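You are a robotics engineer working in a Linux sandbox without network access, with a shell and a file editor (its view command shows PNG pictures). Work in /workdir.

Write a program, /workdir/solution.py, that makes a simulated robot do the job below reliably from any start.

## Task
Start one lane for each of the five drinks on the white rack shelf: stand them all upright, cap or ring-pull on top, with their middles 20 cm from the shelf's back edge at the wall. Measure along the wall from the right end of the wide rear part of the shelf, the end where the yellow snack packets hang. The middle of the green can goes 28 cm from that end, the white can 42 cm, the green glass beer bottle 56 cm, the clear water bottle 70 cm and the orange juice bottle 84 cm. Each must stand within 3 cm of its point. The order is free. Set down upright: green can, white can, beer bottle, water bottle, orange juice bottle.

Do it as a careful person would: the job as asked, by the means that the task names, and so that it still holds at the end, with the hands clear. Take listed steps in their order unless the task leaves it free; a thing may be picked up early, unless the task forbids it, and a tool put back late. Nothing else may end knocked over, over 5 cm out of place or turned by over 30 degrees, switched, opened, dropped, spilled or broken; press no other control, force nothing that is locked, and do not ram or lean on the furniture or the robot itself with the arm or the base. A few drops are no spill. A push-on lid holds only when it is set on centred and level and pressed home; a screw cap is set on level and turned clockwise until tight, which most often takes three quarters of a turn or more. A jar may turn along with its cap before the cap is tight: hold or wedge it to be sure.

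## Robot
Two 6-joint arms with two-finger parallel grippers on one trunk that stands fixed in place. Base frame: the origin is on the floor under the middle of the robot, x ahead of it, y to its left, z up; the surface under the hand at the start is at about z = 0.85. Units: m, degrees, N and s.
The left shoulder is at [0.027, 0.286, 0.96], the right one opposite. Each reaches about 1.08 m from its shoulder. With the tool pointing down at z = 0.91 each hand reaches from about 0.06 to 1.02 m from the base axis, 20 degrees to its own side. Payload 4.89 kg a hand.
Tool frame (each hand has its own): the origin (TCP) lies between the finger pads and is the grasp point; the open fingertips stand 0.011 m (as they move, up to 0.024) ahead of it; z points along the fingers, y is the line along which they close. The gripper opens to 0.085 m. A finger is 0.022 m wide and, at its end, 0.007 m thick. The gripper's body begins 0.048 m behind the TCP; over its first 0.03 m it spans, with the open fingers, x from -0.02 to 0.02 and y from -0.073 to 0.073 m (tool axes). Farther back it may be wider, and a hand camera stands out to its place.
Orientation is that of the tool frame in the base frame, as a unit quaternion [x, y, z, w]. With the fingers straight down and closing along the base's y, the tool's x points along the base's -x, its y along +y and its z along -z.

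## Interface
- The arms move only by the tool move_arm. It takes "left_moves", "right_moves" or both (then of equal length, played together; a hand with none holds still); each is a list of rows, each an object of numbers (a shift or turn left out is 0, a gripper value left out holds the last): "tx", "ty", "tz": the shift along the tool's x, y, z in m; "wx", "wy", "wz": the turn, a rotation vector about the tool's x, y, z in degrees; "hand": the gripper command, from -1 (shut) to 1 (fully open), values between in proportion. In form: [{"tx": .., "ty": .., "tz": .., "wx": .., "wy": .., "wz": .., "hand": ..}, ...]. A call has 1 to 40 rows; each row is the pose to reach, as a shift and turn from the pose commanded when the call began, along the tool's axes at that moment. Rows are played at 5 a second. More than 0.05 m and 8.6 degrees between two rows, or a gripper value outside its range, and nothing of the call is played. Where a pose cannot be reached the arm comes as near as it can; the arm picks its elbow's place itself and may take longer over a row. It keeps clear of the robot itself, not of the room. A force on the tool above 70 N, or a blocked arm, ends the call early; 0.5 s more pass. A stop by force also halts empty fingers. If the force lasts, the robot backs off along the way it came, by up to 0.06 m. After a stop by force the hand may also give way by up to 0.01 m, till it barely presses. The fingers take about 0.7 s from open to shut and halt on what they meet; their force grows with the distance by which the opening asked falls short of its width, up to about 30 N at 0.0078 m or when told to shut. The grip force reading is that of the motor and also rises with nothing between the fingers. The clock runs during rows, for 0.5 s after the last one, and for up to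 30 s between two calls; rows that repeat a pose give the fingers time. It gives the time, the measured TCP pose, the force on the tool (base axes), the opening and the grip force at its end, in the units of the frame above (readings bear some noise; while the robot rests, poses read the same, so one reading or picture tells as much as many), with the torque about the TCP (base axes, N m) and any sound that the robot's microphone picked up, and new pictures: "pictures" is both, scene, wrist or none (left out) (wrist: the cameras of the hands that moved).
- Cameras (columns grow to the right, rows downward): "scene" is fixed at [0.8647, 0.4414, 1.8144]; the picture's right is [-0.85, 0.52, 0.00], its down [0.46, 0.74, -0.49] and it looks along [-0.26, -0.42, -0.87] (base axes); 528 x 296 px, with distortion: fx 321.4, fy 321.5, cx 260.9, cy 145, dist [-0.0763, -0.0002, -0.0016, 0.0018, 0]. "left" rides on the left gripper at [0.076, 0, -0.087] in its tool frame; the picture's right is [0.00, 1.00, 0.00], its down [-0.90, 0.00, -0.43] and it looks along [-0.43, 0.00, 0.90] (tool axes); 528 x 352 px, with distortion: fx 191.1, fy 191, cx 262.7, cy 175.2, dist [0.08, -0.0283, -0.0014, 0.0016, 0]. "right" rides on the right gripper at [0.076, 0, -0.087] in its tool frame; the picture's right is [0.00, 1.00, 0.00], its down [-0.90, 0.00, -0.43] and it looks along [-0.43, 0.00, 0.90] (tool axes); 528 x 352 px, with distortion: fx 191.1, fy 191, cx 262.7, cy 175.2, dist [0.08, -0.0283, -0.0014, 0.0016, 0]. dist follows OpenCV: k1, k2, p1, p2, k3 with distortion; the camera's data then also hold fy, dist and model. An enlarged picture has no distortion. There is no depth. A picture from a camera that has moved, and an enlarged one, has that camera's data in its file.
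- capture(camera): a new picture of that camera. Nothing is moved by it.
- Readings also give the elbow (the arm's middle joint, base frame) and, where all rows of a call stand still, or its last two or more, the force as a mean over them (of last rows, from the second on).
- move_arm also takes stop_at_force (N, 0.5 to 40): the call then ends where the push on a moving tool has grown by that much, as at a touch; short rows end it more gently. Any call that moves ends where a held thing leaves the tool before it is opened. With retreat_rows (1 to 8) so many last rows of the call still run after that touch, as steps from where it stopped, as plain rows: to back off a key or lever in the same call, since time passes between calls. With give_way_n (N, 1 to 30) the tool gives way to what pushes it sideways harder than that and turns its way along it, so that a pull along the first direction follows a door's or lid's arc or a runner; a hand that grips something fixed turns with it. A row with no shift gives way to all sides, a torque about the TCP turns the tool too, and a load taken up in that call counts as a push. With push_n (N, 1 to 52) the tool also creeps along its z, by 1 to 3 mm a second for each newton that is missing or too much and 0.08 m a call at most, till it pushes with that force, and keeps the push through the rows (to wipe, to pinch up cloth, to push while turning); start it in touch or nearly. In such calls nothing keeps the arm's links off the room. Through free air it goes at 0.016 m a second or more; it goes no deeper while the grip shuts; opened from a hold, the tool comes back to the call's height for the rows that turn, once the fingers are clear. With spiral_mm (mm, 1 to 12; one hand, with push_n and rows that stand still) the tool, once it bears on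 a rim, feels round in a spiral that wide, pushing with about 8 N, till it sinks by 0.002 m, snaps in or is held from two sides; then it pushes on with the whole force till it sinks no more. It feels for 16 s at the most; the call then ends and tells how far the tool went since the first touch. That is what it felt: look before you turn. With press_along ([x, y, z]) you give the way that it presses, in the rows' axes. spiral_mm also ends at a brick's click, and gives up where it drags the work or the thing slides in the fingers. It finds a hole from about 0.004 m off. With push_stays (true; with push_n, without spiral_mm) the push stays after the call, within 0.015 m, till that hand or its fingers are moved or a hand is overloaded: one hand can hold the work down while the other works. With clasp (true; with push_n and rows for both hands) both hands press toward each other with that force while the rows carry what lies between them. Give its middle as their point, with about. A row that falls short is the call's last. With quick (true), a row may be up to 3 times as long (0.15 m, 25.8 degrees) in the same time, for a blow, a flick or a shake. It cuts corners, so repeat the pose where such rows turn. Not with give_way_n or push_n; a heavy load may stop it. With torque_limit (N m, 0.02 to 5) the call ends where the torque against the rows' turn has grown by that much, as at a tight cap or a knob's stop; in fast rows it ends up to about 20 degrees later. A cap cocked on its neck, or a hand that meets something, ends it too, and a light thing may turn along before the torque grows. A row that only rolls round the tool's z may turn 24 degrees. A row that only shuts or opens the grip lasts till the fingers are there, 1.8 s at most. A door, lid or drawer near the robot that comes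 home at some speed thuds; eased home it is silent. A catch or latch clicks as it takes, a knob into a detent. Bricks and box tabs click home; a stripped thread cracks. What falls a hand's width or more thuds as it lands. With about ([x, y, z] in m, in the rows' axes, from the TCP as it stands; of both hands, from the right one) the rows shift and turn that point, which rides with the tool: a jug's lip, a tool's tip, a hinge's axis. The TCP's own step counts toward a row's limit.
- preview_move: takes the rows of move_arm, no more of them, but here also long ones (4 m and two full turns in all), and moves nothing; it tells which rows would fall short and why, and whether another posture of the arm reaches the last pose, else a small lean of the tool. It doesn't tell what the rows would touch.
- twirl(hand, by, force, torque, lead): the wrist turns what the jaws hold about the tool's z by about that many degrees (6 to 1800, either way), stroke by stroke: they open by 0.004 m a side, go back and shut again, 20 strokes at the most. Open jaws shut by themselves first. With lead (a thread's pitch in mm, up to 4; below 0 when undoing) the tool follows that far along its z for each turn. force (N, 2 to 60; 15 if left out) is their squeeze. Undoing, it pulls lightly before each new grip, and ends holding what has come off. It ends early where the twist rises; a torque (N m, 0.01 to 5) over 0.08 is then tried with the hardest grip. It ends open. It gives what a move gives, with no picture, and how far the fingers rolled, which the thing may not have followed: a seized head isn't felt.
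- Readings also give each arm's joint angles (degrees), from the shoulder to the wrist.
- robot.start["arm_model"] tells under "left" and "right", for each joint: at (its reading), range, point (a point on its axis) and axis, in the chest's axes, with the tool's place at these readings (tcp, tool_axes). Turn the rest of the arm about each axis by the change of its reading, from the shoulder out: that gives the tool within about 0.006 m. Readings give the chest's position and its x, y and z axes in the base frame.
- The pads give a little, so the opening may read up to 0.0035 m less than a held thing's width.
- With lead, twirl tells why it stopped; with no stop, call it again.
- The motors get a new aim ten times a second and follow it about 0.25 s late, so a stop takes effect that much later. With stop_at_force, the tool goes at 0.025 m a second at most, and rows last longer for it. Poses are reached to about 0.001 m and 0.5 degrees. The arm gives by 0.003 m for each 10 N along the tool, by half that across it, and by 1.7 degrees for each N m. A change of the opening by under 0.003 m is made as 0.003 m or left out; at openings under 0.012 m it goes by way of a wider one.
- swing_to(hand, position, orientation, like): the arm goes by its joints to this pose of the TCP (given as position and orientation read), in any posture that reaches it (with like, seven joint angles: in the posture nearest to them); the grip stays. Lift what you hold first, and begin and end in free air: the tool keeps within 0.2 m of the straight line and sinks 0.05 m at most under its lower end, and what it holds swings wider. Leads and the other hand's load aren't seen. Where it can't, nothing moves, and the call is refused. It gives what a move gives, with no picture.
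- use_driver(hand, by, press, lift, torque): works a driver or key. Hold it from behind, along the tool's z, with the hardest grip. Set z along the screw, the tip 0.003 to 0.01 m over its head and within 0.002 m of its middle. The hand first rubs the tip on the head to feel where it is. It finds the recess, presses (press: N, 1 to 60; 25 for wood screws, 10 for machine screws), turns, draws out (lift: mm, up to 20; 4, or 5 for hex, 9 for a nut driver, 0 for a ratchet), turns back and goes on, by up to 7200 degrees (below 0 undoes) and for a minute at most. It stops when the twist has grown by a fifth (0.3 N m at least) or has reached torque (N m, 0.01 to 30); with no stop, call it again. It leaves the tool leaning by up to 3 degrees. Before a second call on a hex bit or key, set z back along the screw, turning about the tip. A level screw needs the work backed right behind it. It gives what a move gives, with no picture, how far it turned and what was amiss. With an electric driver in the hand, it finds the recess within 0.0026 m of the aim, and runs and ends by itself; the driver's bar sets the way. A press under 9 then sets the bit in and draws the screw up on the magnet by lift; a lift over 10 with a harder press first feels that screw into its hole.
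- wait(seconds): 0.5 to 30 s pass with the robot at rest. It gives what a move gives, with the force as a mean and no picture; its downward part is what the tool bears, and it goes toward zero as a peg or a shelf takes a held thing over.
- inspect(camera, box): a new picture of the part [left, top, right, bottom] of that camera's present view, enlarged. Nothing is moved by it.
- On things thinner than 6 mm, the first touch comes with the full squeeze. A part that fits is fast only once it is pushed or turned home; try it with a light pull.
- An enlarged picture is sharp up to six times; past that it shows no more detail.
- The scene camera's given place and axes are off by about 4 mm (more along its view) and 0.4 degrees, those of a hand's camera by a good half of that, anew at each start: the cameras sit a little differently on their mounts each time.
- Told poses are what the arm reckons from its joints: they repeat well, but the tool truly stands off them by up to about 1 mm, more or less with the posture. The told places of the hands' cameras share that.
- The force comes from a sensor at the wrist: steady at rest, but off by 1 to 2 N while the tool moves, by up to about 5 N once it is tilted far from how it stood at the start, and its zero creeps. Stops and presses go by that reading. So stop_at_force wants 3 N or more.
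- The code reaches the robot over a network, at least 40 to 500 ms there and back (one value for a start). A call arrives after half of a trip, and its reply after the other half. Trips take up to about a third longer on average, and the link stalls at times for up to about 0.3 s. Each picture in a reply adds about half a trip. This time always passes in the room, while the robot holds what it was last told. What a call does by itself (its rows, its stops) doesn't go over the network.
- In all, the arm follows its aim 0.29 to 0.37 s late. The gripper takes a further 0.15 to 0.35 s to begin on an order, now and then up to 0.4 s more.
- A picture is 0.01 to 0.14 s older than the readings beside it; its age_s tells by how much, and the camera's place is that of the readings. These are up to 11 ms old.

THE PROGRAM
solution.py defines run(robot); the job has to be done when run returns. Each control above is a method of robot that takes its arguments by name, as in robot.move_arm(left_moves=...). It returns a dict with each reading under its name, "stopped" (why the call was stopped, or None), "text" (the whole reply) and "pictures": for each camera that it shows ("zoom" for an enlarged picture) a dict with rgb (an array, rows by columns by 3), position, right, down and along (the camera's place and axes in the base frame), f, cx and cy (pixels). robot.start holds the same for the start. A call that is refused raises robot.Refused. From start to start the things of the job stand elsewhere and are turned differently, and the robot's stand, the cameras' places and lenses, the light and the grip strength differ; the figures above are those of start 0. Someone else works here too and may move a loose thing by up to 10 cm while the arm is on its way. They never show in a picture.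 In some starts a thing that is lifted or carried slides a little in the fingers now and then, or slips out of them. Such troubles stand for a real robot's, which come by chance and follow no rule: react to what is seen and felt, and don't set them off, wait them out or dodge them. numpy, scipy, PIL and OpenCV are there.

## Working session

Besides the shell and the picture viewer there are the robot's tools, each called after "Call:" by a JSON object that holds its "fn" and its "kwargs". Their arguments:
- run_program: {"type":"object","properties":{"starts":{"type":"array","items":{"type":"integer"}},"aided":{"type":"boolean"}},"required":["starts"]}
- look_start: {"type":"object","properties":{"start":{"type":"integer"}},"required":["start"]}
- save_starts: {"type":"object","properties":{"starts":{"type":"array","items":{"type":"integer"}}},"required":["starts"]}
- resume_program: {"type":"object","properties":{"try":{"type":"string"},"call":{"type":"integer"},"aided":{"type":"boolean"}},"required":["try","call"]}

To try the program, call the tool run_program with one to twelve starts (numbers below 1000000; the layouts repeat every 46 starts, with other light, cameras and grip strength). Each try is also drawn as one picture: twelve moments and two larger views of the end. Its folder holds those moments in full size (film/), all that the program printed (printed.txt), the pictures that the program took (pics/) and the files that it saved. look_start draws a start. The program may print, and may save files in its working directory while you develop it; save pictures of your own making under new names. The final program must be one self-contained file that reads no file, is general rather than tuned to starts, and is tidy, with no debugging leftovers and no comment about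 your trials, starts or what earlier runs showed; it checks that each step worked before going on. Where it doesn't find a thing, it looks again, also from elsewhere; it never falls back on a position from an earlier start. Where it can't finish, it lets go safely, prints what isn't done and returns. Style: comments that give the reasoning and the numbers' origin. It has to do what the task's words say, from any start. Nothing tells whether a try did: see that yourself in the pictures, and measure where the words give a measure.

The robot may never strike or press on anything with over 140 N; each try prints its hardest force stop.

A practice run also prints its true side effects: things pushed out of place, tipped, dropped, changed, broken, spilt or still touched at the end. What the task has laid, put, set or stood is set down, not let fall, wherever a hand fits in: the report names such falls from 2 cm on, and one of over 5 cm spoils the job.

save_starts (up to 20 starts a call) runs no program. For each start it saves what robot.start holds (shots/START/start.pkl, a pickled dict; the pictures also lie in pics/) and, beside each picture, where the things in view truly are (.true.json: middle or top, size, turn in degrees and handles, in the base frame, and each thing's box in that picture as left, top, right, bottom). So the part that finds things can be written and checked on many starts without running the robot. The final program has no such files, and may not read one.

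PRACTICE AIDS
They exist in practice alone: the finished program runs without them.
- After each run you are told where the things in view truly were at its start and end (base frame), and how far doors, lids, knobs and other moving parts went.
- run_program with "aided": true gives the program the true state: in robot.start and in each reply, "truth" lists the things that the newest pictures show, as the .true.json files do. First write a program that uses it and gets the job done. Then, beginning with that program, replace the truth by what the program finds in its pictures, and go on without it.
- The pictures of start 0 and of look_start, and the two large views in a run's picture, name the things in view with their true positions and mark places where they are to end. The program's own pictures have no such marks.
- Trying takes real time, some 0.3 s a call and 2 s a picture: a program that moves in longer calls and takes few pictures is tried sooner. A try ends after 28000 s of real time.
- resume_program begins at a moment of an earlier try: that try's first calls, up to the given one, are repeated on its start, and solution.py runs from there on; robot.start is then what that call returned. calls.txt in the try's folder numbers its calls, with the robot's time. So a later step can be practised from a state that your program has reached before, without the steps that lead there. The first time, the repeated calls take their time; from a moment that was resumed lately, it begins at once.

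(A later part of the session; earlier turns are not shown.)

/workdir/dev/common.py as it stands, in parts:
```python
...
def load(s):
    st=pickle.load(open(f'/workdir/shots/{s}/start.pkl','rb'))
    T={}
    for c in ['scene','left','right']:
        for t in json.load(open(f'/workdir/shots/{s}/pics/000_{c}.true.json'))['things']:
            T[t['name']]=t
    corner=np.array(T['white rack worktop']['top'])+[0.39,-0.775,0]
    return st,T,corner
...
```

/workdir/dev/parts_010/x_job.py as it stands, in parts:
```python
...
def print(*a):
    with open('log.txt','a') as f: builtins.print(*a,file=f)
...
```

View /workdir/dev/s24.png

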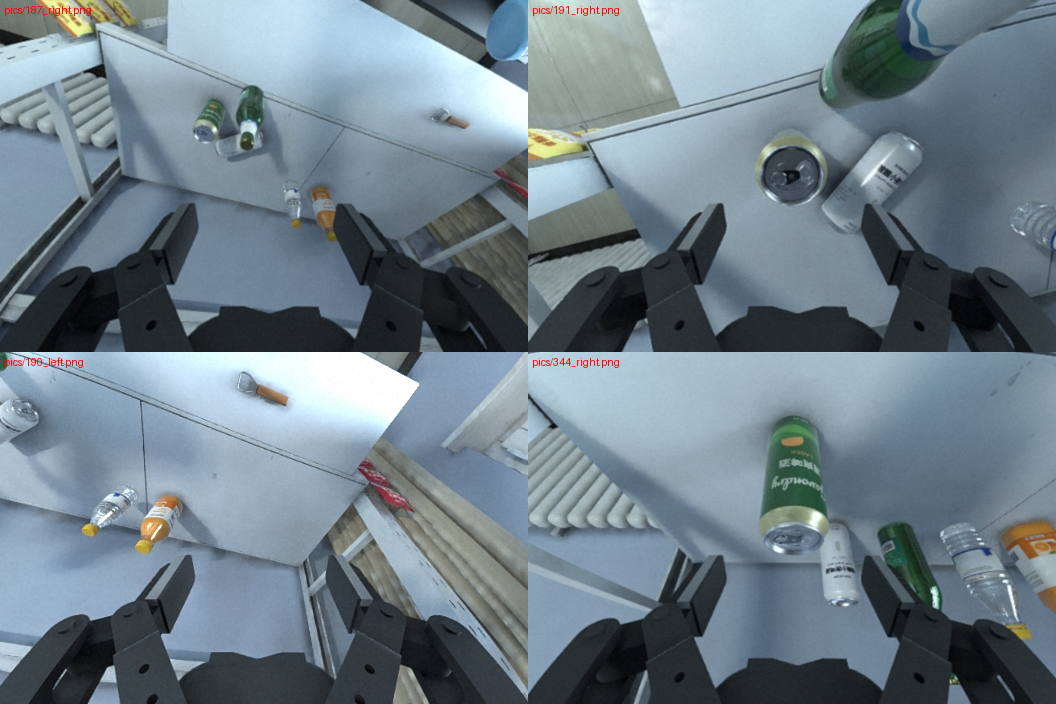

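Call:
{"fn": "run_program", "kwargs": {"starts": [32,33,34,35,36,37,38,39,40,41,42,43]}}

```text
start 32: the program ran to its end; ended at 587 s after 260 calls; force stops 0; side effects: none; picture: runs/014_start32/film.png
truly, at the start (base frame, m): lager can middle [0.705, -0.365, 0.883], turned -144.0 degrees; white rack worktop top [0.61, 0.24, 0.85], turned -90.0 degrees; wheat beer can middle [0.663, -0.127, 0.883], turned 40.0 degrees; beer bottle middle [0.71, 0.138, 0.987], turned -86.0 degrees; water bottle middle [0.366, 0.381, 0.956], turned -88.0 degrees; orange juice bottle middle [0.717, 0.28, 0.966], turned 170.0 degrees; lid middle [0.366, 0.381, 1.06], turned -88.0 degrees; lid middle [0.717, 0.28, 1.079], turned 170.0 degrees; crown cap middle [0.71, 0.138, 1.123], turned -86.0 degrees; ring pull middle [0.657, -0.301, 0.882], turned to -0.0 degrees (shut 0.0, open 85.0); ring pull middle [0.612, -0.066, 0.884], turned to -0.0 degrees (shut 0.0, open 85.0); bottle opener middle [0.36, 0.497, 0.857], turned -90.0 degrees
truly, at the end (base frame, m): lager can middle [0.799, -0.275, 0.933], turned 136.0 degrees; white rack worktop top [0.61, 0.24, 0.85], turned -90.0 degrees; wheat beer can middle [0.802, -0.135, 0.933], turned -78.0 degrees; beer bottle middle [0.804, 0.005, 0.987], turned -93.0 degrees; water bottle middle [0.806, 0.147, 0.956], turned -101.0 degrees; orange juice bottle middle [0.802, 0.284, 0.966], turned 170.0 degrees
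truly, parts that move: ring pull turns from 0 (shut) to 85 (open) degrees: -0 at the start, -0 to -0 on the way, -0 at the end; ring pull turns from 0 (shut) to 85 (open) degrees: -0 at the start, -0 to -0 on the way, -0 at the end; ring pull turns from 0 (shut) to 85 (open) degrees: -0 at the start, -0 to -0 on the way, -0 at the end; ring pull turns from 0 (shut) to 85 (open) degrees: -0 at the start, -0 to -0 on the way, -0 at the end; ring pull turns from 0 (shut) to 85 (open) degrees: -0 at the start, -0 to -0 on the way, -0 at the end; ring pull turns from 0 (shut) to 85 (open) degrees: -0 at the start, -0 to -0 on the way, -0 at the end; ring pull turns from 0 (shut) to 85 (open) degrees: -0 at the start, -0 to -0 on the way, -0 at the end; ring pull turns from 0 (shut) to 85 (open) degrees: -0 at the start, -0 to -0 on the way, -0 at the end
All five drinks stand upright at the heads of their lanes.

start 33: the program ran to its end; ended at 593 s after 262 calls; force stops 0; side effects: none; picture: runs/014_start33/film.png
truly, at the start (base frame, m): lager can middle [0.755, -0.365, 0.883], turned -144.0 degrees; white rack worktop top [0.66, 0.24, 0.85], turned -90.0 degrees; wheat beer can middle [0.713, -0.127, 0.883], turned 40.0 degrees; beer bottle middle [0.86, 0.09, 0.987], turned 90.0 degrees; water bottle middle [0.435, 0.215, 0.956], turned -150.0 degrees; orange juice bottle middle [0.569, 0.32, 0.966], turned -108.0 degrees; lid middle [0.435, 0.215, 1.06], turned -150.0 degrees; lid middle [0.569, 0.32, 1.079], turned -108.0 degrees; crown cap middle [0.86, 0.09, 1.123], turned 90.0 degrees; ring pull middle [0.707, -0.301, 0.882], turned to -0.0 degrees (shut 0.0, open 85.0); ring pull middle [0.662, -0.066, 0.884], turned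 to -0.0 degrees (shut 0.0, open 85.0)
truly, at the end (base frame, m): lager can middle [0.851, -0.277, 0.933], turned 135.0 degrees; white rack worktop top [0.66, 0.24, 0.85], turned -90.0 degrees; wheat beer can middle [0.852, -0.137, 0.933], turned -80.0 degrees; beer bottle middle [0.854, 0.002, 0.987], turned 84.0 degrees; water bottle middle [0.853, 0.145, 0.956], turned -134.0 degrees; orange juice bottle middle [0.855, 0.283, 0.966], turned -112.0 degrees
truly, parts that move: ring pull turns from 0 (shut) to 85 (open) degrees: -0 at the start, -0 to -0 on the way, -0 at the end; ring pull turns from 0 (shut) to 85 (open) degrees: -0 at the start, -0 to -0 on the way, -0 at the end; ring pull turns from 0 (shut) to 85 (open) degrees: -0 at the start, -0 to -0 on the way, -0 at the end; ring pull turns from 0 (shut) to 85 (open) degrees: -0 at the start, -0 to -0 on the way, -0 at the end; ring pull turns from 0 (shut) to 85 (open) degrees: -0 at the start, -0 to -0 on the way, -0 at the end; ring pull turns from 0 (shut) to 85 (open) degrees: -0 at the start, -0 to -0 on the way, -0 at the end; ring pull turns from 0 (shut) to 85 (open) degrees: -0 at the start, -0 to -0 on the way, -0 at the end; ring pull turns from 0 (shut) to 85 (open) degrees: -0 at the start, -0 to -0 on the way, -0 at the end
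All five drinks stand upright at the heads of their lanes.

start 34: the program ran to its end; ended at 637 s after 266 calls; force stops 0; side effects: none; picture: runs/014_start34/film.png
truly, at the start (base frame, m): lager can middle [0.705, -0.365, 0.883], turned -144.0 degrees; white rack worktop top [0.61, 0.24, 0.85], turned -90.0 degrees; wheat beer can middle [0.663, -0.127, 0.883], turned 40.0 degrees; beer bottle middle [0.417, -0.023, 0.987], turned -21.0 degrees; water bottle middle [0.545, 0.135, 0.956], turned 65.0 degrees; orange juice bottle middle [0.628, 0.348, 0.966], turned -94.0 degrees; lid middle [0.545, 0.135, 1.06], turned 65.0 degrees; lid middle [0.628, 0.348, 1.079], turned -94.0 degrees; crown cap middle [0.417, -0.023, 1.123], turned -21.0 degrees; ring pull middle [0.657, -0.301, 0.882], turned to -0.0 degrees (shut 0.0, open 85.0); ring pull middle [0.612, -0.066, 0.884], turned to -0.0 degrees (shut 0.0, open 85.0)
truly, at the end (base frame, m): lager can middle [0.8, -0.276, 0.933], turned 136.0 degrees; white rack worktop top [0.61, 0.24, 0.85], turned -90.0 degrees; wheat beer can middle [0.805, -0.134, 0.933], turned -78.0 degrees; beer bottle middle [0.798, 0.002, 0.987], turned -34.0 degrees; water bottle middle [0.805, 0.143, 0.956], turned 71.0 degrees; orange juice bottle middle [0.802, 0.285, 0.967], turned -101.0 degrees
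truly, parts that move: ring pull turns from 0 (shut) to 85 (open) degrees: -0 at the start, -0 to -0 on the way, -0 at the end; ring pull turns from 0 (shut) to 85 (open) degrees: -0 at the start, -0 to -0 on the way, -0 at the end; ring pull turns from 0 (shut) to 85 (open) degrees: -0 at the start, -0 to -0 on the way, -0 at the end; ring pull turns from 0 (shut) to 85 (open) degrees: -0 at the start, -0 to -0 on the way, -0 at the end; ring pull turns from 0 (shut) to 85 (open) degrees: -0 at the start, -0 to -0 on the way, -0 at the end; ring pull turns from 0 (shut) to 85 (open) degrees: -0 at the start, -0 to -0 on the way, -0 at the end; ring pull turns from 0 (shut) to 85 (open) degrees: -0 at the start, -0 to -0 on the way, -0 at the end; ring pull turns from 0 (shut) to 85 (open) degrees: -0 at the start, -0 to -0 on the way, -0 at the end
All five drinks stand upright at the heads of their lanes.

start 35: the program ran to its end; ended at 638 s after 275 calls; force stops 0; side effects: none; picture: runs/014_start35/film.png
truly, at the start (base frame, m): lager can middle [0.705, -0.365, 0.883], turned -144.0 degrees; white rack worktop top [0.61, 0.24, 0.85], turned -90.0 degrees; wheat beer can middle [0.663, -0.127, 0.883], turned 40.0 degrees; beer bottle middle [0.648, 0.109, 0.987], turned -115.0 degrees; water bottle middle [0.311, 0.057, 0.956], turned 43.0 degrees; orange juice bottle middle [0.541, 0.321, 0.966], turned 120.0 degrees; lid middle [0.541, 0.321, 1.079], turned 120.0 degrees; crown cap middle [0.648, 0.109, 1.123], turned -115.0 degrees; lid middle [0.311, 0.057, 1.06], turned 43.0 degrees; ring pull middle [0.657, -0.301, 0.882], turned to -0.0 degrees (shut 0.0, open 85.0); ring pull middle [0.612, -0.066, 0.884], turned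 to -0.0 degrees (shut 0.0, open 85.0)
truly, at the end (base frame, m): lager can middle [0.8, -0.275, 0.933], turned 136.0 degrees; white rack worktop top [0.61, 0.24, 0.85], turned -90.0 degrees; wheat beer can middle [0.802, -0.137, 0.933], turned -78.0 degrees; beer bottle middle [0.804, 0.005, 0.987], turned -119.0 degrees; water bottle middle [0.804, 0.145, 0.956], turned 54.0 degrees; orange juice bottle middle [0.805, 0.285, 0.966], turned 116.0 degrees
truly, parts that move: ring pull turns from 0 (shut) to 85 (open) degrees: -0 at the start, -0 to -0 on the way, -0 at the end; ring pull turns from 0 (shut) to 85 (open) degrees: -0 at the start, -0 to -0 on the way, -0 at the end; ring pull turns from 0 (shut) to 85 (open) degrees: -0 at the start, -0 to -0 on the way, -0 at the end; ring pull turns from 0 (shut) to 85 (open) degrees: -0 at the start, -0 to -0 on the way, -0 at the end; ring pull turns from 0 (shut) to 85 (open) degrees: -0 at the start, -0 to -0 on the way, -0 at the end; ring pull turns from 0 (shut) to 85 (open) degrees: -0 at the start, -0 to -0 on the way, -0 at the end; ring pull turns from 0 (shut) to 85 (open) degrees: -0 at the start, -0 to -0 on the way, -0 at the end; ring pull turns from 0 (shut) to 85 (open) degrees: -0 at the start, -0 to -0 on the way, -0 at the end
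All five drinks stand upright at the heads of their lanes.

start 36: the program ran to its end; ended at 574 s after 255 calls; force stops 0; side effects: none; picture: runs/014_start36/film.png
truly, at the start (base frame, m): lager can middle [0.705, -0.365, 0.883], turned -144.0 degrees; white rack worktop top [0.61, 0.24, 0.85], turned -90.0 degrees; wheat beer can middle [0.663, -0.127, 0.883], turned 40.0 degrees; beer bottle middle [0.673, 0.082, 0.987], turned -27.0 degrees; water bottle middle [0.573, 0.172, 0.956], turned 10.0 degrees; orange juice bottle middle [0.759, 0.219, 0.966], turned -178.0 degrees; lid middle [0.573, 0.172, 1.06], turned 10.0 degrees; crown cap middle [0.673, 0.082, 1.123], turned -27.0 degrees; lid middle [0.759, 0.219, 1.079], turned -178.0 degrees; ring pull middle [0.657, -0.301, 0.882], turned to -0.0 degrees (shut 0.0, open 85.0); ring pull middle [0.612, -0.066, 0.884], turned to -0.0 degrees (shut 0.0, open 85.0)
truly, at the end (base frame, m): lager can middle [0.8, -0.274, 0.933], turned 136.0 degrees; white rack worktop top [0.61, 0.24, 0.85], turned -90.0 degrees; wheat beer can middle [0.801, -0.136, 0.933], turned -79.0 degrees; beer bottle middle [0.806, 0.005, 0.987], turned -30.0 degrees; water bottle middle [0.805, 0.146, 0.956], turned 13.0 degrees; orange juice bottle middle [0.81, 0.285, 0.966], turned -173.0 degrees
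truly, parts that move: ring pull turns from 0 (shut) to 85 (open) degrees: -0 at the start, -0 to -0 on the way, -0 at the end; ring pull turns from 0 (shut) to 85 (open) degrees: -0 at the start, -0 to -0 on the way, -0 at the end; ring pull turns from 0 (shut) to 85 (open) degrees: -0 at the start, -0 to -0 on the way, -0 at the end; ring pull turns from 0 (shut) to 85 (open) degrees: -0 at the start, -0 to -0 on the way, -0 at the end; ring pull turns from 0 (shut) to 85 (open) degrees: -0 at the start, -0 to -0 on the way, -0 at the end; ring pull turns from 0 (shut) to 85 (open) degrees: -0 at the start, -0 to -0 on the way, -0 at the end; ring pull turns from 0 (shut) to 85 (open) degrees: -0 at the start, -0 to -0 on the way, -0 at the end; ring pull turns from 0 (shut) to 85 (open) degrees: -0 at the start, -0 to -0 on the way, -0 at the end
All five drinks stand upright at the heads of their lanes.

start 37: the program ran to its end; ended at 715 s after 306 calls; force stops 0; side effects: none; picture: runs/014_start37/film.png
truly, at the start (base frame, m): lager can middle [0.705, -0.365, 0.883], turned -144.0 degrees; white rack worktop top [0.61, 0.24, 0.85], turned -90.0 degrees; wheat beer can middle [0.663, -0.127, 0.883], turned 40.0 degrees; beer bottle middle [0.603, 0.269, 0.987], turned -16.0 degrees; water bottle middle [0.427, -0.037, 0.956], turned -33.0 degrees; orange juice bottle middle [0.448, 0.457, 0.966], turned -135.0 degrees; lid middle [0.448, 0.457, 1.079], turned -135.0 degrees; lid middle [0.427, -0.037, 1.06], turned -33.0 degrees; ring pull middle [0.657, -0.301, 0.882], turned to -0.0 degrees (shut 0.0, open 85.0); ring pull middle [0.612, -0.066, 0.884], turned to -0.0 degrees (shut 0.0, open 85.0); bottle opener middle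 [0.36, 0.497, 0.857], turned -90.0 degrees
truly, at the end (base frame, m): lager can middle [0.8, -0.277, 0.933], turned 134.0 degrees; white rack worktop top [0.61, 0.24, 0.85], turned -90.0 degrees; wheat beer can middle [0.803, -0.139, 0.933], turned -79.0 degrees; beer bottle middle [0.803, 0.006, 0.987], turned -33.0 degrees; water bottle middle [0.804, 0.143, 0.956], turned -37.0 degrees; orange juice bottle middle [0.807, 0.287, 0.966], turned -161.0 degrees
truly, parts that move: ring pull turns from 0 (shut) to 85 (open) degrees: -0 at the start, -0 to -0 on the way, -0 at the end; ring pull turns from 0 (shut) to 85 (open) degrees: -0 at the start, -0 to -0 on the way, -0 at the end; ring pull turns from 0 (shut) to 85 (open) degrees: -0 at the start, -0 to -0 on the way, -0 at the end; ring pull turns from 0 (shut) to 85 (open) degrees: -0 at the start, -0 to -0 on the way, -0 at the end; ring pull turns from 0 (shut) to 85 (open) degrees: -0 at the start, -0 to -0 on the way, -0 at the end; ring pull turns from 0 (shut) to 85 (open) degrees: -0 at the start, -0 to -0 on the way, -0 at the end; ring pull turns from 0 (shut) to 85 (open) degrees: -0 at the start, -0 to -0 on the way, -0 at the end; ring pull turns from 0 (shut) to 85 (open) degrees: -0 at the start, -0 to -0 on the way, -0 at the end
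Looking again: the green can slid in the fingers or touched something.
All five drinks stand upright at the heads of their lanes.

start 38: the program ran to its end; ended at 684 s after 286 calls; force stops 0; side effects: none; picture: runs/014_start38/film.png
truly, at the start (base frame, m): lager can middle [0.755, -0.365, 0.883], turned -144.0 degrees; white rack worktop top [0.66, 0.24, 0.85], turned -90.0 degrees; wheat beer can middle [0.713, -0.127, 0.883], turned 40.0 degrees; beer bottle middle [0.458, 0.015, 0.987], turned 178.0 degrees; water bottle middle [0.353, 0.056, 0.956], turned 14.0 degrees; orange juice bottle middle [0.646, 0.445, 0.966], turned -101.0 degrees; crown cap middle [0.458, 0.015, 1.123], turned 178.0 degrees; lid middle [0.353, 0.056, 1.06], turned 14.0 degrees; lid middle [0.646, 0.445, 1.079], turned -101.0 degrees; ring pull middle [0.707, -0.301, 0.882], turned to -0.0 degrees (shut 0.0, open 85.0); ring pull middle [0.662, -0.066, 0.884], turned to -0.0 degrees (shut 0.0, open 85.0); peanut packet middle [0.53, -0.587, 0.861], turned -128.0 degrees
truly, at the end (base frame, m): lager can middle [0.852, -0.276, 0.933], turned 136.0 degrees; white rack worktop top [0.66, 0.24, 0.85], turned -90.0 degrees; wheat beer can middle [0.852, -0.138, 0.933], turned -79.0 degrees; beer bottle middle [0.855, 0.002, 0.987], turned -163.0 degrees; water bottle middle [0.855, 0.144, 0.956], turned 39.0 degrees; orange juice bottle middle [0.852, 0.281, 0.966], turned -116.0 degrees
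truly, parts that move: ring pull turns from 0 (shut) to 85 (open) degrees: -0 at the start, -0 to -0 on the way, -0 at the end; ring pull turns from 0 (shut) to 85 (open) degrees: -0 at the start, -0 to -0 on the way, -0 at the end; ring pull turns from 0 (shut) to 85 (open) degrees: -0 at the start, -0 to -0 on the way, -0 at the end; ring pull turns from 0 (shut) to 85 (open) degrees: -0 at the start, -0 to -0 on the way, -0 at the end; ring pull turns from 0 (shut) to 85 (open) degrees: -0 at the start, -0 to -0 on the way, -0 at the end; ring pull turns from 0 (shut) to 85 (open) degrees: -0 at the start, -0 to -0 on the way, -0 at the end; ring pull turns from 0 (shut) to 85 (open) degrees: -0 at the start, -0 to -0 on the way, -0 at the end; ring pull turns from 0 (shut) to 85 (open) degrees: -0 at the start, -0 to -0 on the way, -0 at the end
All five drinks stand upright at the heads of their lanes.

start 39: the program ran to its end; ended at 754 s after 284 calls; force stops 0; side effects: none; picture: runs/014_start39/film.png
truly, at the start (base frame, m): lager can middle [0.705, -0.365, 0.883], turned -144.0 degrees; white rack worktop top [0.61, 0.24, 0.85], turned -90.0 degrees; wheat beer can middle [0.663, -0.127, 0.883], turned 40.0 degrees; beer bottle middle [0.679, 0.271, 0.987], turned -103.0 degrees; water bottle middle [0.476, 0.342, 0.956], turned -72.0 degrees; orange juice bottle middle [0.448, 0.473, 0.966], turned -48.0 degrees; crown cap middle [0.679, 0.271, 1.123], turned -103.0 degrees; lid middle [0.476, 0.342, 1.06], turned -72.0 degrees; lid middle [0.448, 0.473, 1.079], turned -48.0 degrees; ring pull middle [0.657, -0.301, 0.882], turned to -0.0 degrees (shut 0.0, open 85.0); ring pull middle [0.612, -0.066, 0.884], turned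 to -0.0 degrees (shut 0.0, open 85.0)
truly, at the end (base frame, m): lager can middle [0.803, -0.276, 0.933], turned 136.0 degrees; white rack worktop top [0.61, 0.24, 0.85], turned -90.0 degrees; wheat beer can middle [0.802, -0.137, 0.933], turned -78.0 degrees; beer bottle middle [0.804, 0.002, 0.987], turned -122.0 degrees; water bottle middle [0.806, 0.146, 0.956], turned -75.0 degrees; orange juice bottle middle [0.808, 0.289, 0.966], turned -31.0 degrees
truly, parts that move: ring pull turns from 0 (shut) to 85 (open) degrees: -0 at the start, -0 to -0 on the way, -0 at the end; ring pull turns from 0 (shut) to 85 (open) degrees: -0 at the start, -0 to -0 on the way, -0 at the end; ring pull turns from 0 (shut) to 85 (open) degrees: -0 at the start, -0 to -0 on the way, -0 at the end; ring pull turns from 0 (shut) to 85 (open) degrees: -0 at the start, -0 to -0 on the way, -0 at the end; ring pull turns from 0 (shut) to 85 (open) degrees: -0 at the start, -0 to -0 on the way, -0 at the end; ring pull turns from 0 (shut) to 85 (open) degrees: -0 at the start, -0 to -0 on the way, -0 at the end; ring pull turns from 0 (shut) to 85 (open) degrees: -0 at the start, -0 to -0 on the way, -0 at the end; ring pull turns from 0 (shut) to 85 (open) degrees: -0 at the start, -0 to -0 on the way, -0 at the end
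All five drinks stand upright at the heads of their lanes.

start 40: the program ran to its end; ended at 628 s after 276 calls; force stops 0; side effects: none; picture: runs/014_start40/film.png
truly, at the start (base frame, m): lager can middle [0.705, -0.365, 0.883], turned -144.0 degrees; white rack worktop top [0.61, 0.24, 0.85], turned -90.0 degrees; wheat beer can middle [0.663, -0.127, 0.883], turned 40.0 degrees; beer bottle middle [0.352, 0.103, 0.987], turned -15.0 degrees; water bottle middle [0.372, 0.35, 0.956], turned -51.0 degrees; orange juice bottle middle [0.533, 0.17, 0.966], turned 142.0 degrees; lid middle [0.533, 0.17, 1.079], turned 142.0 degrees; crown cap middle [0.352, 0.103, 1.123], turned -15.0 degrees; lid middle [0.372, 0.35, 1.06], turned -51.0 degrees; ring pull middle [0.657, -0.301, 0.882], turned to -0.0 degrees (shut 0.0, open 85.0); ring pull middle [0.612, -0.066, 0.884], turned to -0.0 degrees (shut 0.0, open 85.0); peanut packet middle [0.48, -0.587, 0.861], turned -128.0 degrees; bottle opener middle [0.36, 0.497, 0.857], turned -90.0 degrees
truly, at the end (base frame, m): lager can middle [0.801, -0.275, 0.933], turned 136.0 degrees; white rack worktop top [0.61, 0.24, 0.85], turned -90.0 degrees; wheat beer can middle [0.803, -0.136, 0.933], turned -79.0 degrees; beer bottle middle [0.804, 0.003, 0.987], turned -17.0 degrees; water bottle middle [0.804, 0.146, 0.956], turned -58.0 degrees; orange juice bottle middle [0.807, 0.285, 0.966], turned 154.0 degrees
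truly, parts that move: ring pull turns from 0 (shut) to 85 (open) degrees: -0 at the start, -0 to -0 on the way, -0 at the end; ring pull turns from 0 (shut) to 85 (open) degrees: -0 at the start, -0 to -0 on the way, -0 at the end; ring pull turns from 0 (shut) to 85 (open) degrees: -0 at the start, -0 to -0 on the way, -0 at the end; ring pull turns from 0 (shut) to 85 (open) degrees: -0 at the start, -0 to -0 on the way, -0 at the end; ring pull turns from 0 (shut) to 85 (open) degrees: -0 at the start, -0 to -0 on the way, -0 at the end; ring pull turns from 0 (shut) to 85 (open) degrees: -0 at the start, -0 to -0 on the way, -0 at the end; ring pull turns from 0 (shut) to 85 (open) degrees: -0 at the start, -0 to -0 on the way, -0 at the end; ring pull turns from 0 (shut) to 85 (open) degrees: -0 at the start, -0 to -0 on the way, -0 at the end
All five drinks stand upright at the heads of their lanes.

start 41: the program ran to its end; ended at 646 s after 273 calls; force stops 0; side effects: none; picture: runs/014_start41/film.png
truly, at the start (base frame, m): lager can middle [0.705, -0.315, 0.883], turned -144.0 degrees; white rack worktop top [0.61, 0.29, 0.85], turned -90.0 degrees; wheat beer can middle [0.663, -0.077, 0.883], turned 40.0 degrees; beer bottle middle [0.611, 0.223, 0.987], turned 91.0 degrees; water bottle middle [0.46, 0.263, 0.956], turned -64.0 degrees; orange juice bottle middle [0.471, 0.454, 0.966], turned 18.0 degrees; crown cap middle [0.611, 0.223, 1.123], turned 91.0 degrees; lid middle [0.46, 0.263, 1.06], turned -64.0 degrees; lid middle [0.471, 0.454, 1.079], turned 18.0 degrees; ring pull middle [0.657, -0.251, 0.882], turned to -0.0 degrees (shut 0.0, open 85.0); ring pull middle [0.612, -0.016, 0.884], turned to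 -0.0 degrees (shut 0.0, open 85.0); peanut packet middle [0.48, -0.537, 0.861], turned -128.0 degrees
truly, at the end (base frame, m): lager can middle [0.799, -0.225, 0.933], turned 139.0 degrees; white rack worktop top [0.61, 0.29, 0.85], turned -90.0 degrees; wheat beer can middle [0.802, -0.087, 0.933], turned -75.0 degrees; beer bottle middle [0.801, 0.055, 0.987], turned 81.0 degrees; water bottle middle [0.805, 0.195, 0.956], turned -82.0 degrees; orange juice bottle middle [0.806, 0.334, 0.966], turned -2.0 degrees
truly, parts that move: ring pull turns from 0 (shut) to 85 (open) degrees: -0 at the start, -0 to -0 on the way, -0 at the end; ring pull turns from 0 (shut) to 85 (open) degrees: -0 at the start, -0 to -0 on the way, -0 at the end; ring pull turns from 0 (shut) to 85 (open) degrees: -0 at the start, -0 to -0 on the way, -0 at the end; ring pull turns from 0 (shut) to 85 (open) degrees: -0 at the start, -0 to -0 on the way, -0 at the end; ring pull turns from 0 (shut) to 85 (open) degrees: -0 at the start, -0 to -0 on the way, -0 at the end; ring pull turns from 0 (shut) to 85 (open) degrees: -0 at the start, -0 to -0 on the way, -0 at the end; ring pull turns from 0 (shut) to 85 (open) degrees: -0 at the start, -0 to -0 on the way, -0 at the end; ring pull turns from 0 (shut) to 85 (open) degrees: -0 at the start, -0 to -0 on the way, -0 at the end
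All five drinks stand upright at the heads of their lanes.

start 42: the program ran to its end; ended at 646 s after 278 calls; force stops 0; side effects: none; picture: runs/014_start42/film.png
truly, at the start (base frame, m): lager can middle [0.705, -0.315, 0.883], turned -144.0 degrees; white rack worktop top [0.61, 0.29, 0.85], turned -90.0 degrees; wheat beer can middle [0.663, -0.077, 0.883], turned 40.0 degrees; beer bottle middle [0.662, 0.349, 0.987], turned -169.0 degrees; water bottle middle [0.611, 0.169, 0.956], turned -174.0 degrees; orange juice bottle middle [0.442, 0.399, 0.966], turned 70.0 degrees; lid middle [0.611, 0.169, 1.06], turned -175.0 degrees; lid middle [0.442, 0.399, 1.079], turned 70.0 degrees; crown cap middle [0.662, 0.349, 1.123], turned -169.0 degrees; ring pull middle [0.657, -0.251, 0.882], turned to -0.0 degrees (shut 0.0, open 85.0); ring pull middle [0.612, -0.016, 0.884], turned to -0.0 degrees (shut 0.0, open 85.0); bottle opener middle [0.36, 0.547, 0.857], turned -90.0 degrees; peanut packet middle [0.48, -0.537, 0.861], turned -128.0 degrees
truly, at the end (base frame, m): lager can middle [0.803, -0.227, 0.933], turned 139.0 degrees; white rack worktop top [0.61, 0.29, 0.85], turned -90.0 degrees; wheat beer can middle [0.804, -0.085, 0.933], turned -75.0 degrees; beer bottle middle [0.803, 0.055, 0.987], turned 168.0 degrees; water bottle middle [0.804, 0.195, 0.956], turned -169.0 degrees; orange juice bottle middle [0.804, 0.337, 0.966], turned 86.0 degrees
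truly, parts that move: ring pull turns from 0 (shut) to 85 (open) degrees: -0 at the start, -0 to -0 on the way, -0 at the end; ring pull turns from 0 (shut) to 85 (open) degrees: -0 at the start, -0 to -0 on the way, -0 at the end; ring pull turns from 0 (shut) to 85 (open) degrees: -0 at the start, -0 to -0 on the way, -0 at the end; ring pull turns from 0 (shut) to 85 (open) degrees: -0 at the start, -0 to -0 on the way, -0 at the end; ring pull turns from 0 (shut) to 85 (open) degrees: -0 at the start, -0 to -0 on the way, -0 at the end; ring pull turns from 0 (shut) to 85 (open) degrees: -0 at the start, -0 to -0 on the way, -0 at the end; ring pull turns from 0 (shut) to 85 (open) degrees: -0 at the start, -0 to -0 on the way, -0 at the end; ring pull turns from 0 (shut) to 85 (open) degrees: -0 at the start, -0 to -0 on the way, -0 at the end
All five drinks stand upright at the heads of their lanes.

start 43: the program ran to its end; ended at 667 s after 275 calls; force stops 0; side effects: none; picture: runs/014_start43/film.png
truly, at the start (base frame, m): lager can middle [0.705, -0.415, 0.883], turned -144.0 degrees; white rack worktop top [0.61, 0.19, 0.85], turned -90.0 degrees; wheat beer can middle [0.663, -0.177, 0.883], turned 40.0 degrees; beer bottle middle [0.579, 0.072, 0.987], turned -167.0 degrees; water bottle middle [0.467, 0.261, 0.956], turned -3.0 degrees; orange juice bottle middle [0.644, 0.372, 0.966], turned 158.0 degrees; lid middle [0.467, 0.261, 1.06], turned -3.0 degrees; lid middle [0.644, 0.372, 1.079], turned 158.0 degrees; crown cap middle [0.579, 0.072, 1.123], turned -167.0 degrees; ring pull middle [0.657, -0.351, 0.882], turned to -0.0 degrees (shut 0.0, open 85.0); ring pull middle [0.612, -0.116, 0.884], turned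 to -0.0 degrees (shut 0.0, open 85.0); bottle opener middle [0.36, 0.447, 0.857], turned -90.0 degrees
truly, at the end (base frame, m): lager can middle [0.801, -0.325, 0.933], turned 132.0 degrees; white rack worktop top [0.61, 0.19, 0.85], turned -90.0 degrees; wheat beer can middle [0.802, -0.185, 0.933], turned -83.0 degrees; beer bottle middle [0.805, -0.044, 0.987], turned -168.0 degrees; water bottle middle [0.806, 0.096, 0.956], turned -27.0 degrees; orange juice bottle middle [0.805, 0.236, 0.966], turned 147.0 degrees
truly, parts that move: ring pull turns from 0 (shut) to 85 (open) degrees: -0 at the start, -0 to -0 on the way, -0 at the end; ring pull turns from 0 (shut) to 85 (open) degrees: -0 at the start, -0 to -0 on the way, -0 at the end; ring pull turns from 0 (shut) to 85 (open) degrees: -0 at the start, -0 to -0 on the way, -0 at the end; ring pull turns from 0 (shut) to 85 (open) degrees: -0 at the start, -0 to -0 on the way, -0 at the end; ring pull turns from 0 (shut) to 85 (open) degrees: -0 at the start, -0 to -0 on the way, -0 at the end; ring pull turns from 0 (shut) to 85 (open) degrees: -0 at the start, -0 to -0 on the way, -0 at the end; ring pull turns from 0 (shut) to 85 (open) degrees: -0 at the start, -0 to -0 on the way, -0 at the end; ring pull turns from 0 (shut) to 85 (open) degrees: -0 at the start, -0 to -0 on the way, -0 at the end
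All five drinks stand upright at the heads of their lanes.
```

Call:
{"fn": "run_program", "kwargs": {"starts": [44,45]}}

```text
start 44: the program ran to its end; ended at 790 s after 358 calls; force stops 0; side effects: none; picture: runs/015_start44/film.png
truly, at the start (base frame, m): lager can middle [0.705, -0.365, 0.883], turned -144.0 degrees; white rack worktop top [0.61, 0.24, 0.85], turned -90.0 degrees; wheat beer can middle [0.663, -0.127, 0.883], turned 40.0 degrees; beer bottle middle [0.438, 0.051, 0.987], turned -21.0 degrees; water bottle middle [0.364, 0.187, 0.956], turned -70.0 degrees; orange juice bottle middle [0.7, 0.202, 0.966], turned -140.0 degrees; lid middle [0.364, 0.187, 1.06], turned -70.0 degrees; crown cap middle [0.438, 0.051, 1.123], turned -21.0 degrees; lid middle [0.7, 0.202, 1.079], turned -140.0 degrees; ring pull middle [0.657, -0.301, 0.882], turned to -0.0 degrees (shut 0.0, open 85.0); ring pull middle [0.612, -0.066, 0.884], turned to -0.0 degrees (shut 0.0, open 85.0); bottle opener middle [0.36, 0.497, 0.857], turned -90.0 degrees
truly, at the end (base frame, m): lager can middle [0.802, -0.274, 0.933], turned 136.0 degrees; white rack worktop top [0.61, 0.24, 0.85], turned -90.0 degrees; wheat beer can middle [0.804, -0.135, 0.933], turned -64.0 degrees; beer bottle middle [0.806, 0.006, 0.987], turned -18.0 degrees; water bottle middle [0.809, 0.144, 0.956], turned -94.0 degrees; orange juice bottle middle [0.807, 0.287, 0.966], turned -133.0 degrees
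truly, parts that move: ring pull turns from 0 (shut) to 85 (open) degrees: -0 at the start, -0 to -0 on the way, -0 at the end; ring pull turns from 0 (shut) to 85 (open) degrees: -0 at the start, -0 to -0 on the way, -0 at the end; ring pull turns from 0 (shut) to 85 (open) degrees: -0 at the start, -0 to -0 on the way, -0 at the end; ring pull turns from 0 (shut) to 85 (open) degrees: -0 at the start, -0 to -0 on the way, -0 at the end; ring pull turns from 0 (shut) to 85 (open) degrees: -0 at the start, -0 to -0 on the way, -0 at the end; ring pull turns from 0 (shut) to 85 (open) degrees: -0 at the start, -0 to -0 on the way, -0 at the end; ring pull turns from 0 (shut) to 85 (open) degrees: -0 at the start, -0 to -0 on the way, -0 at the end; ring pull turns from 0 (shut) to 85 (open) degrees: -0 at the start, -0 to -0 on the way, -0 at the end
Looking again: the white can has been moved.
Looking again: the white can slid in the fingers or touched something.
Looking again: the white can slid in the fingers or touched something.
All five drinks stand upright at the heads of their lanes.

start 45: the program ran to its end; ended at 763 s after 338 calls; force stops 0; side effects: none; picture: runs/015_start45/film.png
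truly, at the start (base frame, m): lager can middle [0.705, -0.315, 0.883], turned -144.0 degrees; white rack worktop top [0.61, 0.29, 0.85], turned -90.0 degrees; wheat beer can middle [0.663, -0.077, 0.883], turned 40.0 degrees; beer bottle middle [0.452, 0.04, 0.987], turned -68.0 degrees; water bottle middle [0.54, 0.205, 0.956], turned -70.0 degrees; orange juice bottle middle [0.448, 0.355, 0.966], turned 42.0 degrees; lid middle [0.54, 0.205, 1.06], turned -70.0 degrees; crown cap middle [0.452, 0.04, 1.123], turned -68.0 degrees; lid middle [0.448, 0.355, 1.079], turned 42.0 degrees; ring pull middle [0.657, -0.251, 0.882], turned to -0.0 degrees (shut 0.0, open 85.0); ring pull middle [0.612, -0.016, 0.884], turned to -0.0 degrees (shut 0.0, open 85.0); peanut packet middle [0.48, -0.537, 0.861], turned -128.0 degrees
truly, at the end (base frame, m): lager can middle [0.801, -0.226, 0.933], turned 139.0 degrees; white rack worktop top [0.61, 0.29, 0.85], turned -90.0 degrees; wheat beer can middle [0.804, -0.087, 0.933], turned -75.0 degrees; beer bottle middle [0.804, 0.057, 0.987], turned -80.0 degrees; water bottle middle [0.805, 0.194, 0.956], turned -52.0 degrees; orange juice bottle middle [0.805, 0.334, 0.966], turned 34.0 degrees
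truly, parts that move: ring pull turns from 0 (shut) to 85 (open) degrees: -0 at the start, -0 to -0 on the way, -0 at the end; ring pull turns from 0 (shut) to 85 (open) degrees: -0 at the start, -0 to -0 on the way, -0 at the end; ring pull turns from 0 (shut) to 85 (open) degrees: -0 at the start, -0 to -0 on the way, -0 at the end; ring pull turns from 0 (shut) to 85 (open) degrees: -0 at the start, -0 to -0 on the way, -0 at the end; ring pull turns from 0 (shut) to 85 (open) degrees: -0 at the start, -0 to -0 on the way, -0 at the end; ring pull turns from 0 (shut) to 85 (open) degrees: -0 at the start, -0 to -0 on the way, -0 at the end; ring pull turns from 0 (shut) to 85 (open) degrees: -0 at the start, -0 to -0 on the way, -0 at the end; ring pull turns from 0 (shut) to 85 (open) degrees: -0 at the start, -0 to -0 on the way, -0 at the end
Looking again: the white can slid in the fingers or touched something.
Looking again: the green can slid in the fingers or touched something.
All five drinks stand upright at the heads of their lanes.
```

```bash
cd /workdir/runs && md5sum ../solution.py 013_start20/solution.py 015_start45/solution.py && grep -c -E "development only|truth|open\(" ../solution.py; python3 - <<'EOF'
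import numpy as np,glob,json
from PIL import Image,ImageDraw
E={32:(.61,.24,.799,-.275,.802,-.135,.804,.005,.806,.147,.802,.284),
33:(.66,.24,.851,-.277,.852,-.137,.854,.002,.853,.145,.855,.283),
34:(.61,.24,.8,-.276,.805,-.134,.798,.002,.805,.143,.802,.285),
35:(.61,.24,.8,-.275,.802,-.137,.804,.005,.804,.145,.805,.285),
36:(.61,.24,.8,-.274,.801,-.136,.806,.005,.805,.146,.81,.285),
37:(.61,.24,.8,-.277,.803,-.139,.803,.006,.804,.143,.807,.287),
38:(.66,.24,.852,-.276,.852,-.138,.855,.002,.855,.144,.852,.281),
39:(.61,.24,.803,-.276,.802,-.137,.804,.002,.806,.146,.808,.289),
40:(.61,.24,.801,-.275,.803,-.136,.804,.003,.804,.146,.807,.285),
41:(.61,.29,.799,-.225,.802,-.087,.801,.055,.805,.195,.806,.334),
42:(.61,.29,.803,-.227,.804,-.085,.803,.055,.804,.195,.804,.337),
43:(.61,.19,.801,-.325,.802,-.185,.805,-.044,.806,.096,.805,.236),
44:(.61,.24,.802,-.274,.804,-.135,.806,.006,.809,.144,.807,.287),
45:(.61,.29,.801,-.226,.804,-.087,.804,.057,.805,.194,.805,.334)}
l=np.array([.28,.42,.56,.7,.84]);A=[];B=[]
M=Image.new('RGB',(5*320,3*208))
for i,(s,e) in enumerate(E.items()):
    p=np.reshape(e[2:],(5,2))-e[:2]
    A+=list(np.hypot(p[:,0]-.2,p[:,1]+.81-l));B+=list(np.hypot(p[:,0]-.19,p[:,1]+.775-l))
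    f=sorted(glob.glob(f'01[45]_start{s}/pics/*right.png'))[-3];c=json.load(open(f[:-4]+'.json'))
    d=np.array([e[2],(e[3]+e[5])/2,.99])-c['position'];z=d@c['along'];u=c['cx']+c['f']*(d@c['right'])/z;v=c['cy']+c['f']*(d@c['down'])/z
    im=Image.open(f).convert('RGB').crop((int(u-60),int(v-39),int(u+60),int(v+39))).resize((320,208),Image.LANCZOS);ImageDraw.Draw(im).text((4,4),str(s),fill='red');M.paste(im,(i%5*320,i//5*208))
M.save('/workdir/dev/tops2.png');print('to marks',round(1000*min(A),1),round(1000*max(A),1),'to board reading',round(1000*min(B),1),round(1000*max(B),1))
F=[f for f in sorted(glob.glob('015_start44/pics/*right.json')) if int(f.split('/')[-1][:3])>0 and json.load(open(f))['position'][2]<1.3]
print([(f.split('/')[-1][:3],np.round(json.load(open(f))['position'],2).tolist()) for f in F])
M=Image.new('RGB',(4*396,3*264))
for i,f in enumerate(F[:12]):
    im=Image.open(f[:-5]+'.png').convert('RGB').resize((396,264));ImageDraw.Draw(im).text((4,4),f.split('/')[-1][:3],fill='red');M.paste(im,(i%4*396,i//4*264))
M.save('/workdir/dev/s44.png')
EOF
```

```text
51e3ed7a7aa0025d7461134e27e5e871  ../solution.py
51e3ed7a7aa0025d7461134e27e5e871  013_start20/solution.py
51e3ed7a7aa0025d7461134e27e5e871  015_start45/solution.py
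0
to marks 13.0 19.1 to board reading 17.9 24.2
[('057', [0.27, 0.07, 1.17]), ('061', [0.3, 0.1, 1.1]), ('161', [0.66, -0.12, 1.07]), ('164', [0.68, -0.15, 1.0]), ('184', [0.7, -0.35, 1.07]), ('187', [0.72, -0.39, 1.0]), ('235', [0.43, -0.25, 1.1]), ('239', [0.48, -0.24, 1.03]), ('274', [0.66, -0.12, 1.08]), ('278', [0.68, -0.15, 1.0]), ('303', [0.65, -0.11, 1.07]), ('307', [0.67, -0.14, 1.0]), ('333', [0.66, -0.09, 1.08]), ('336', [0.67, -0.13, 1.0]), ('375', [0.54, -0.14, 1.15]), ('378', [0.56, -0.14, 1.06])]
```

View /workdir/dev/tops2.png

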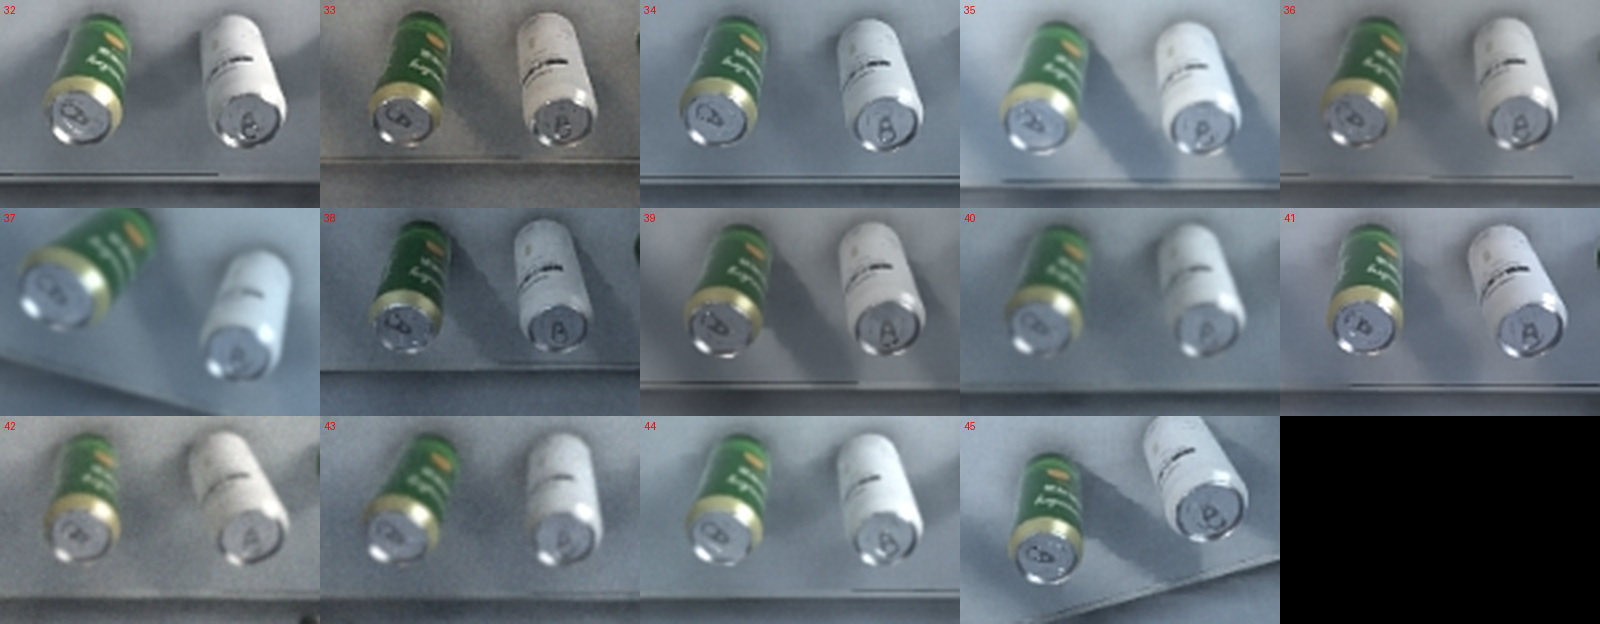

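View /workdir/dev/s44.png

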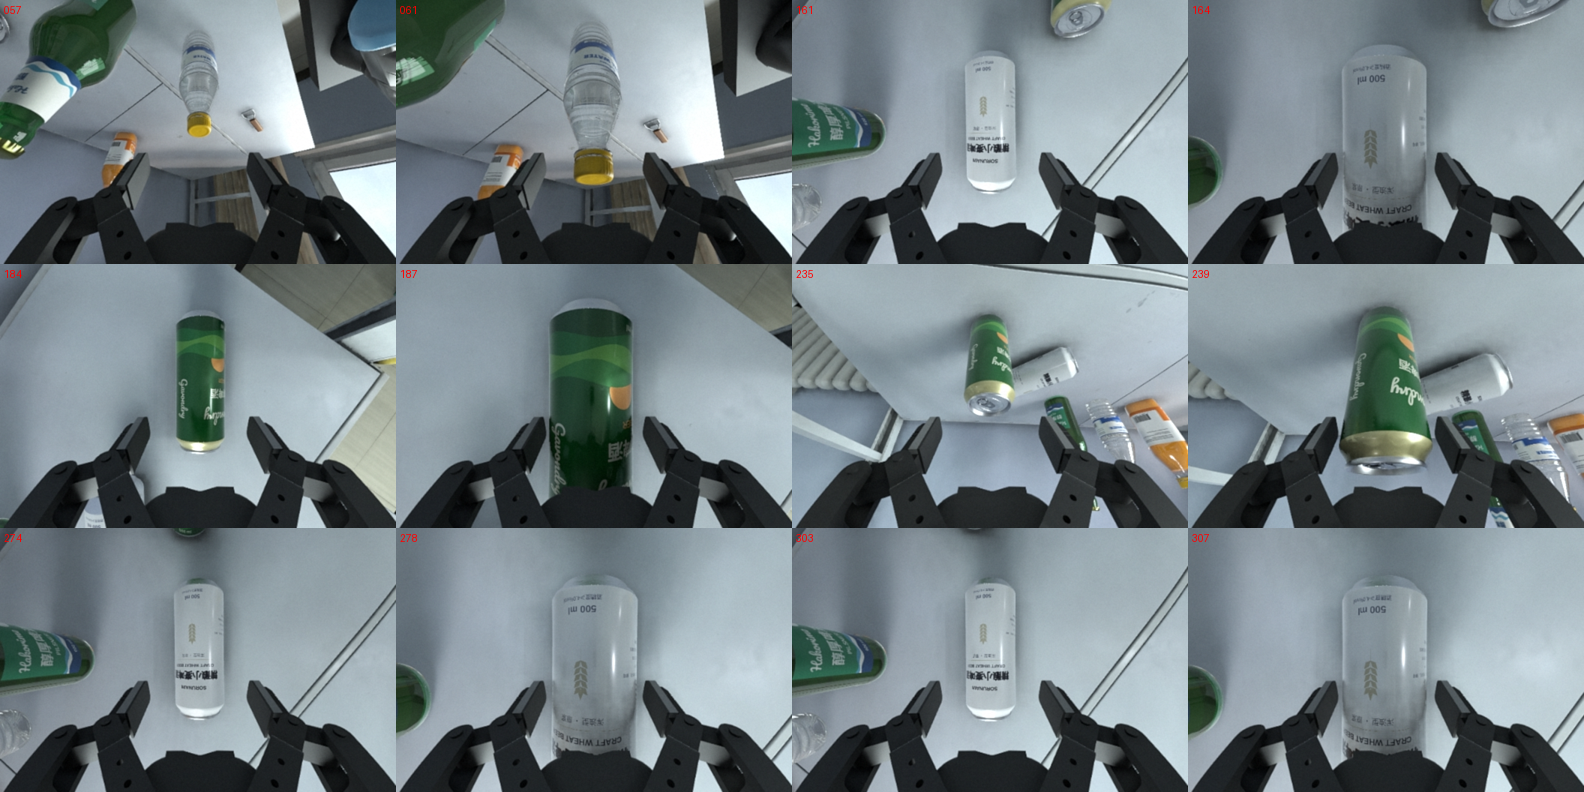

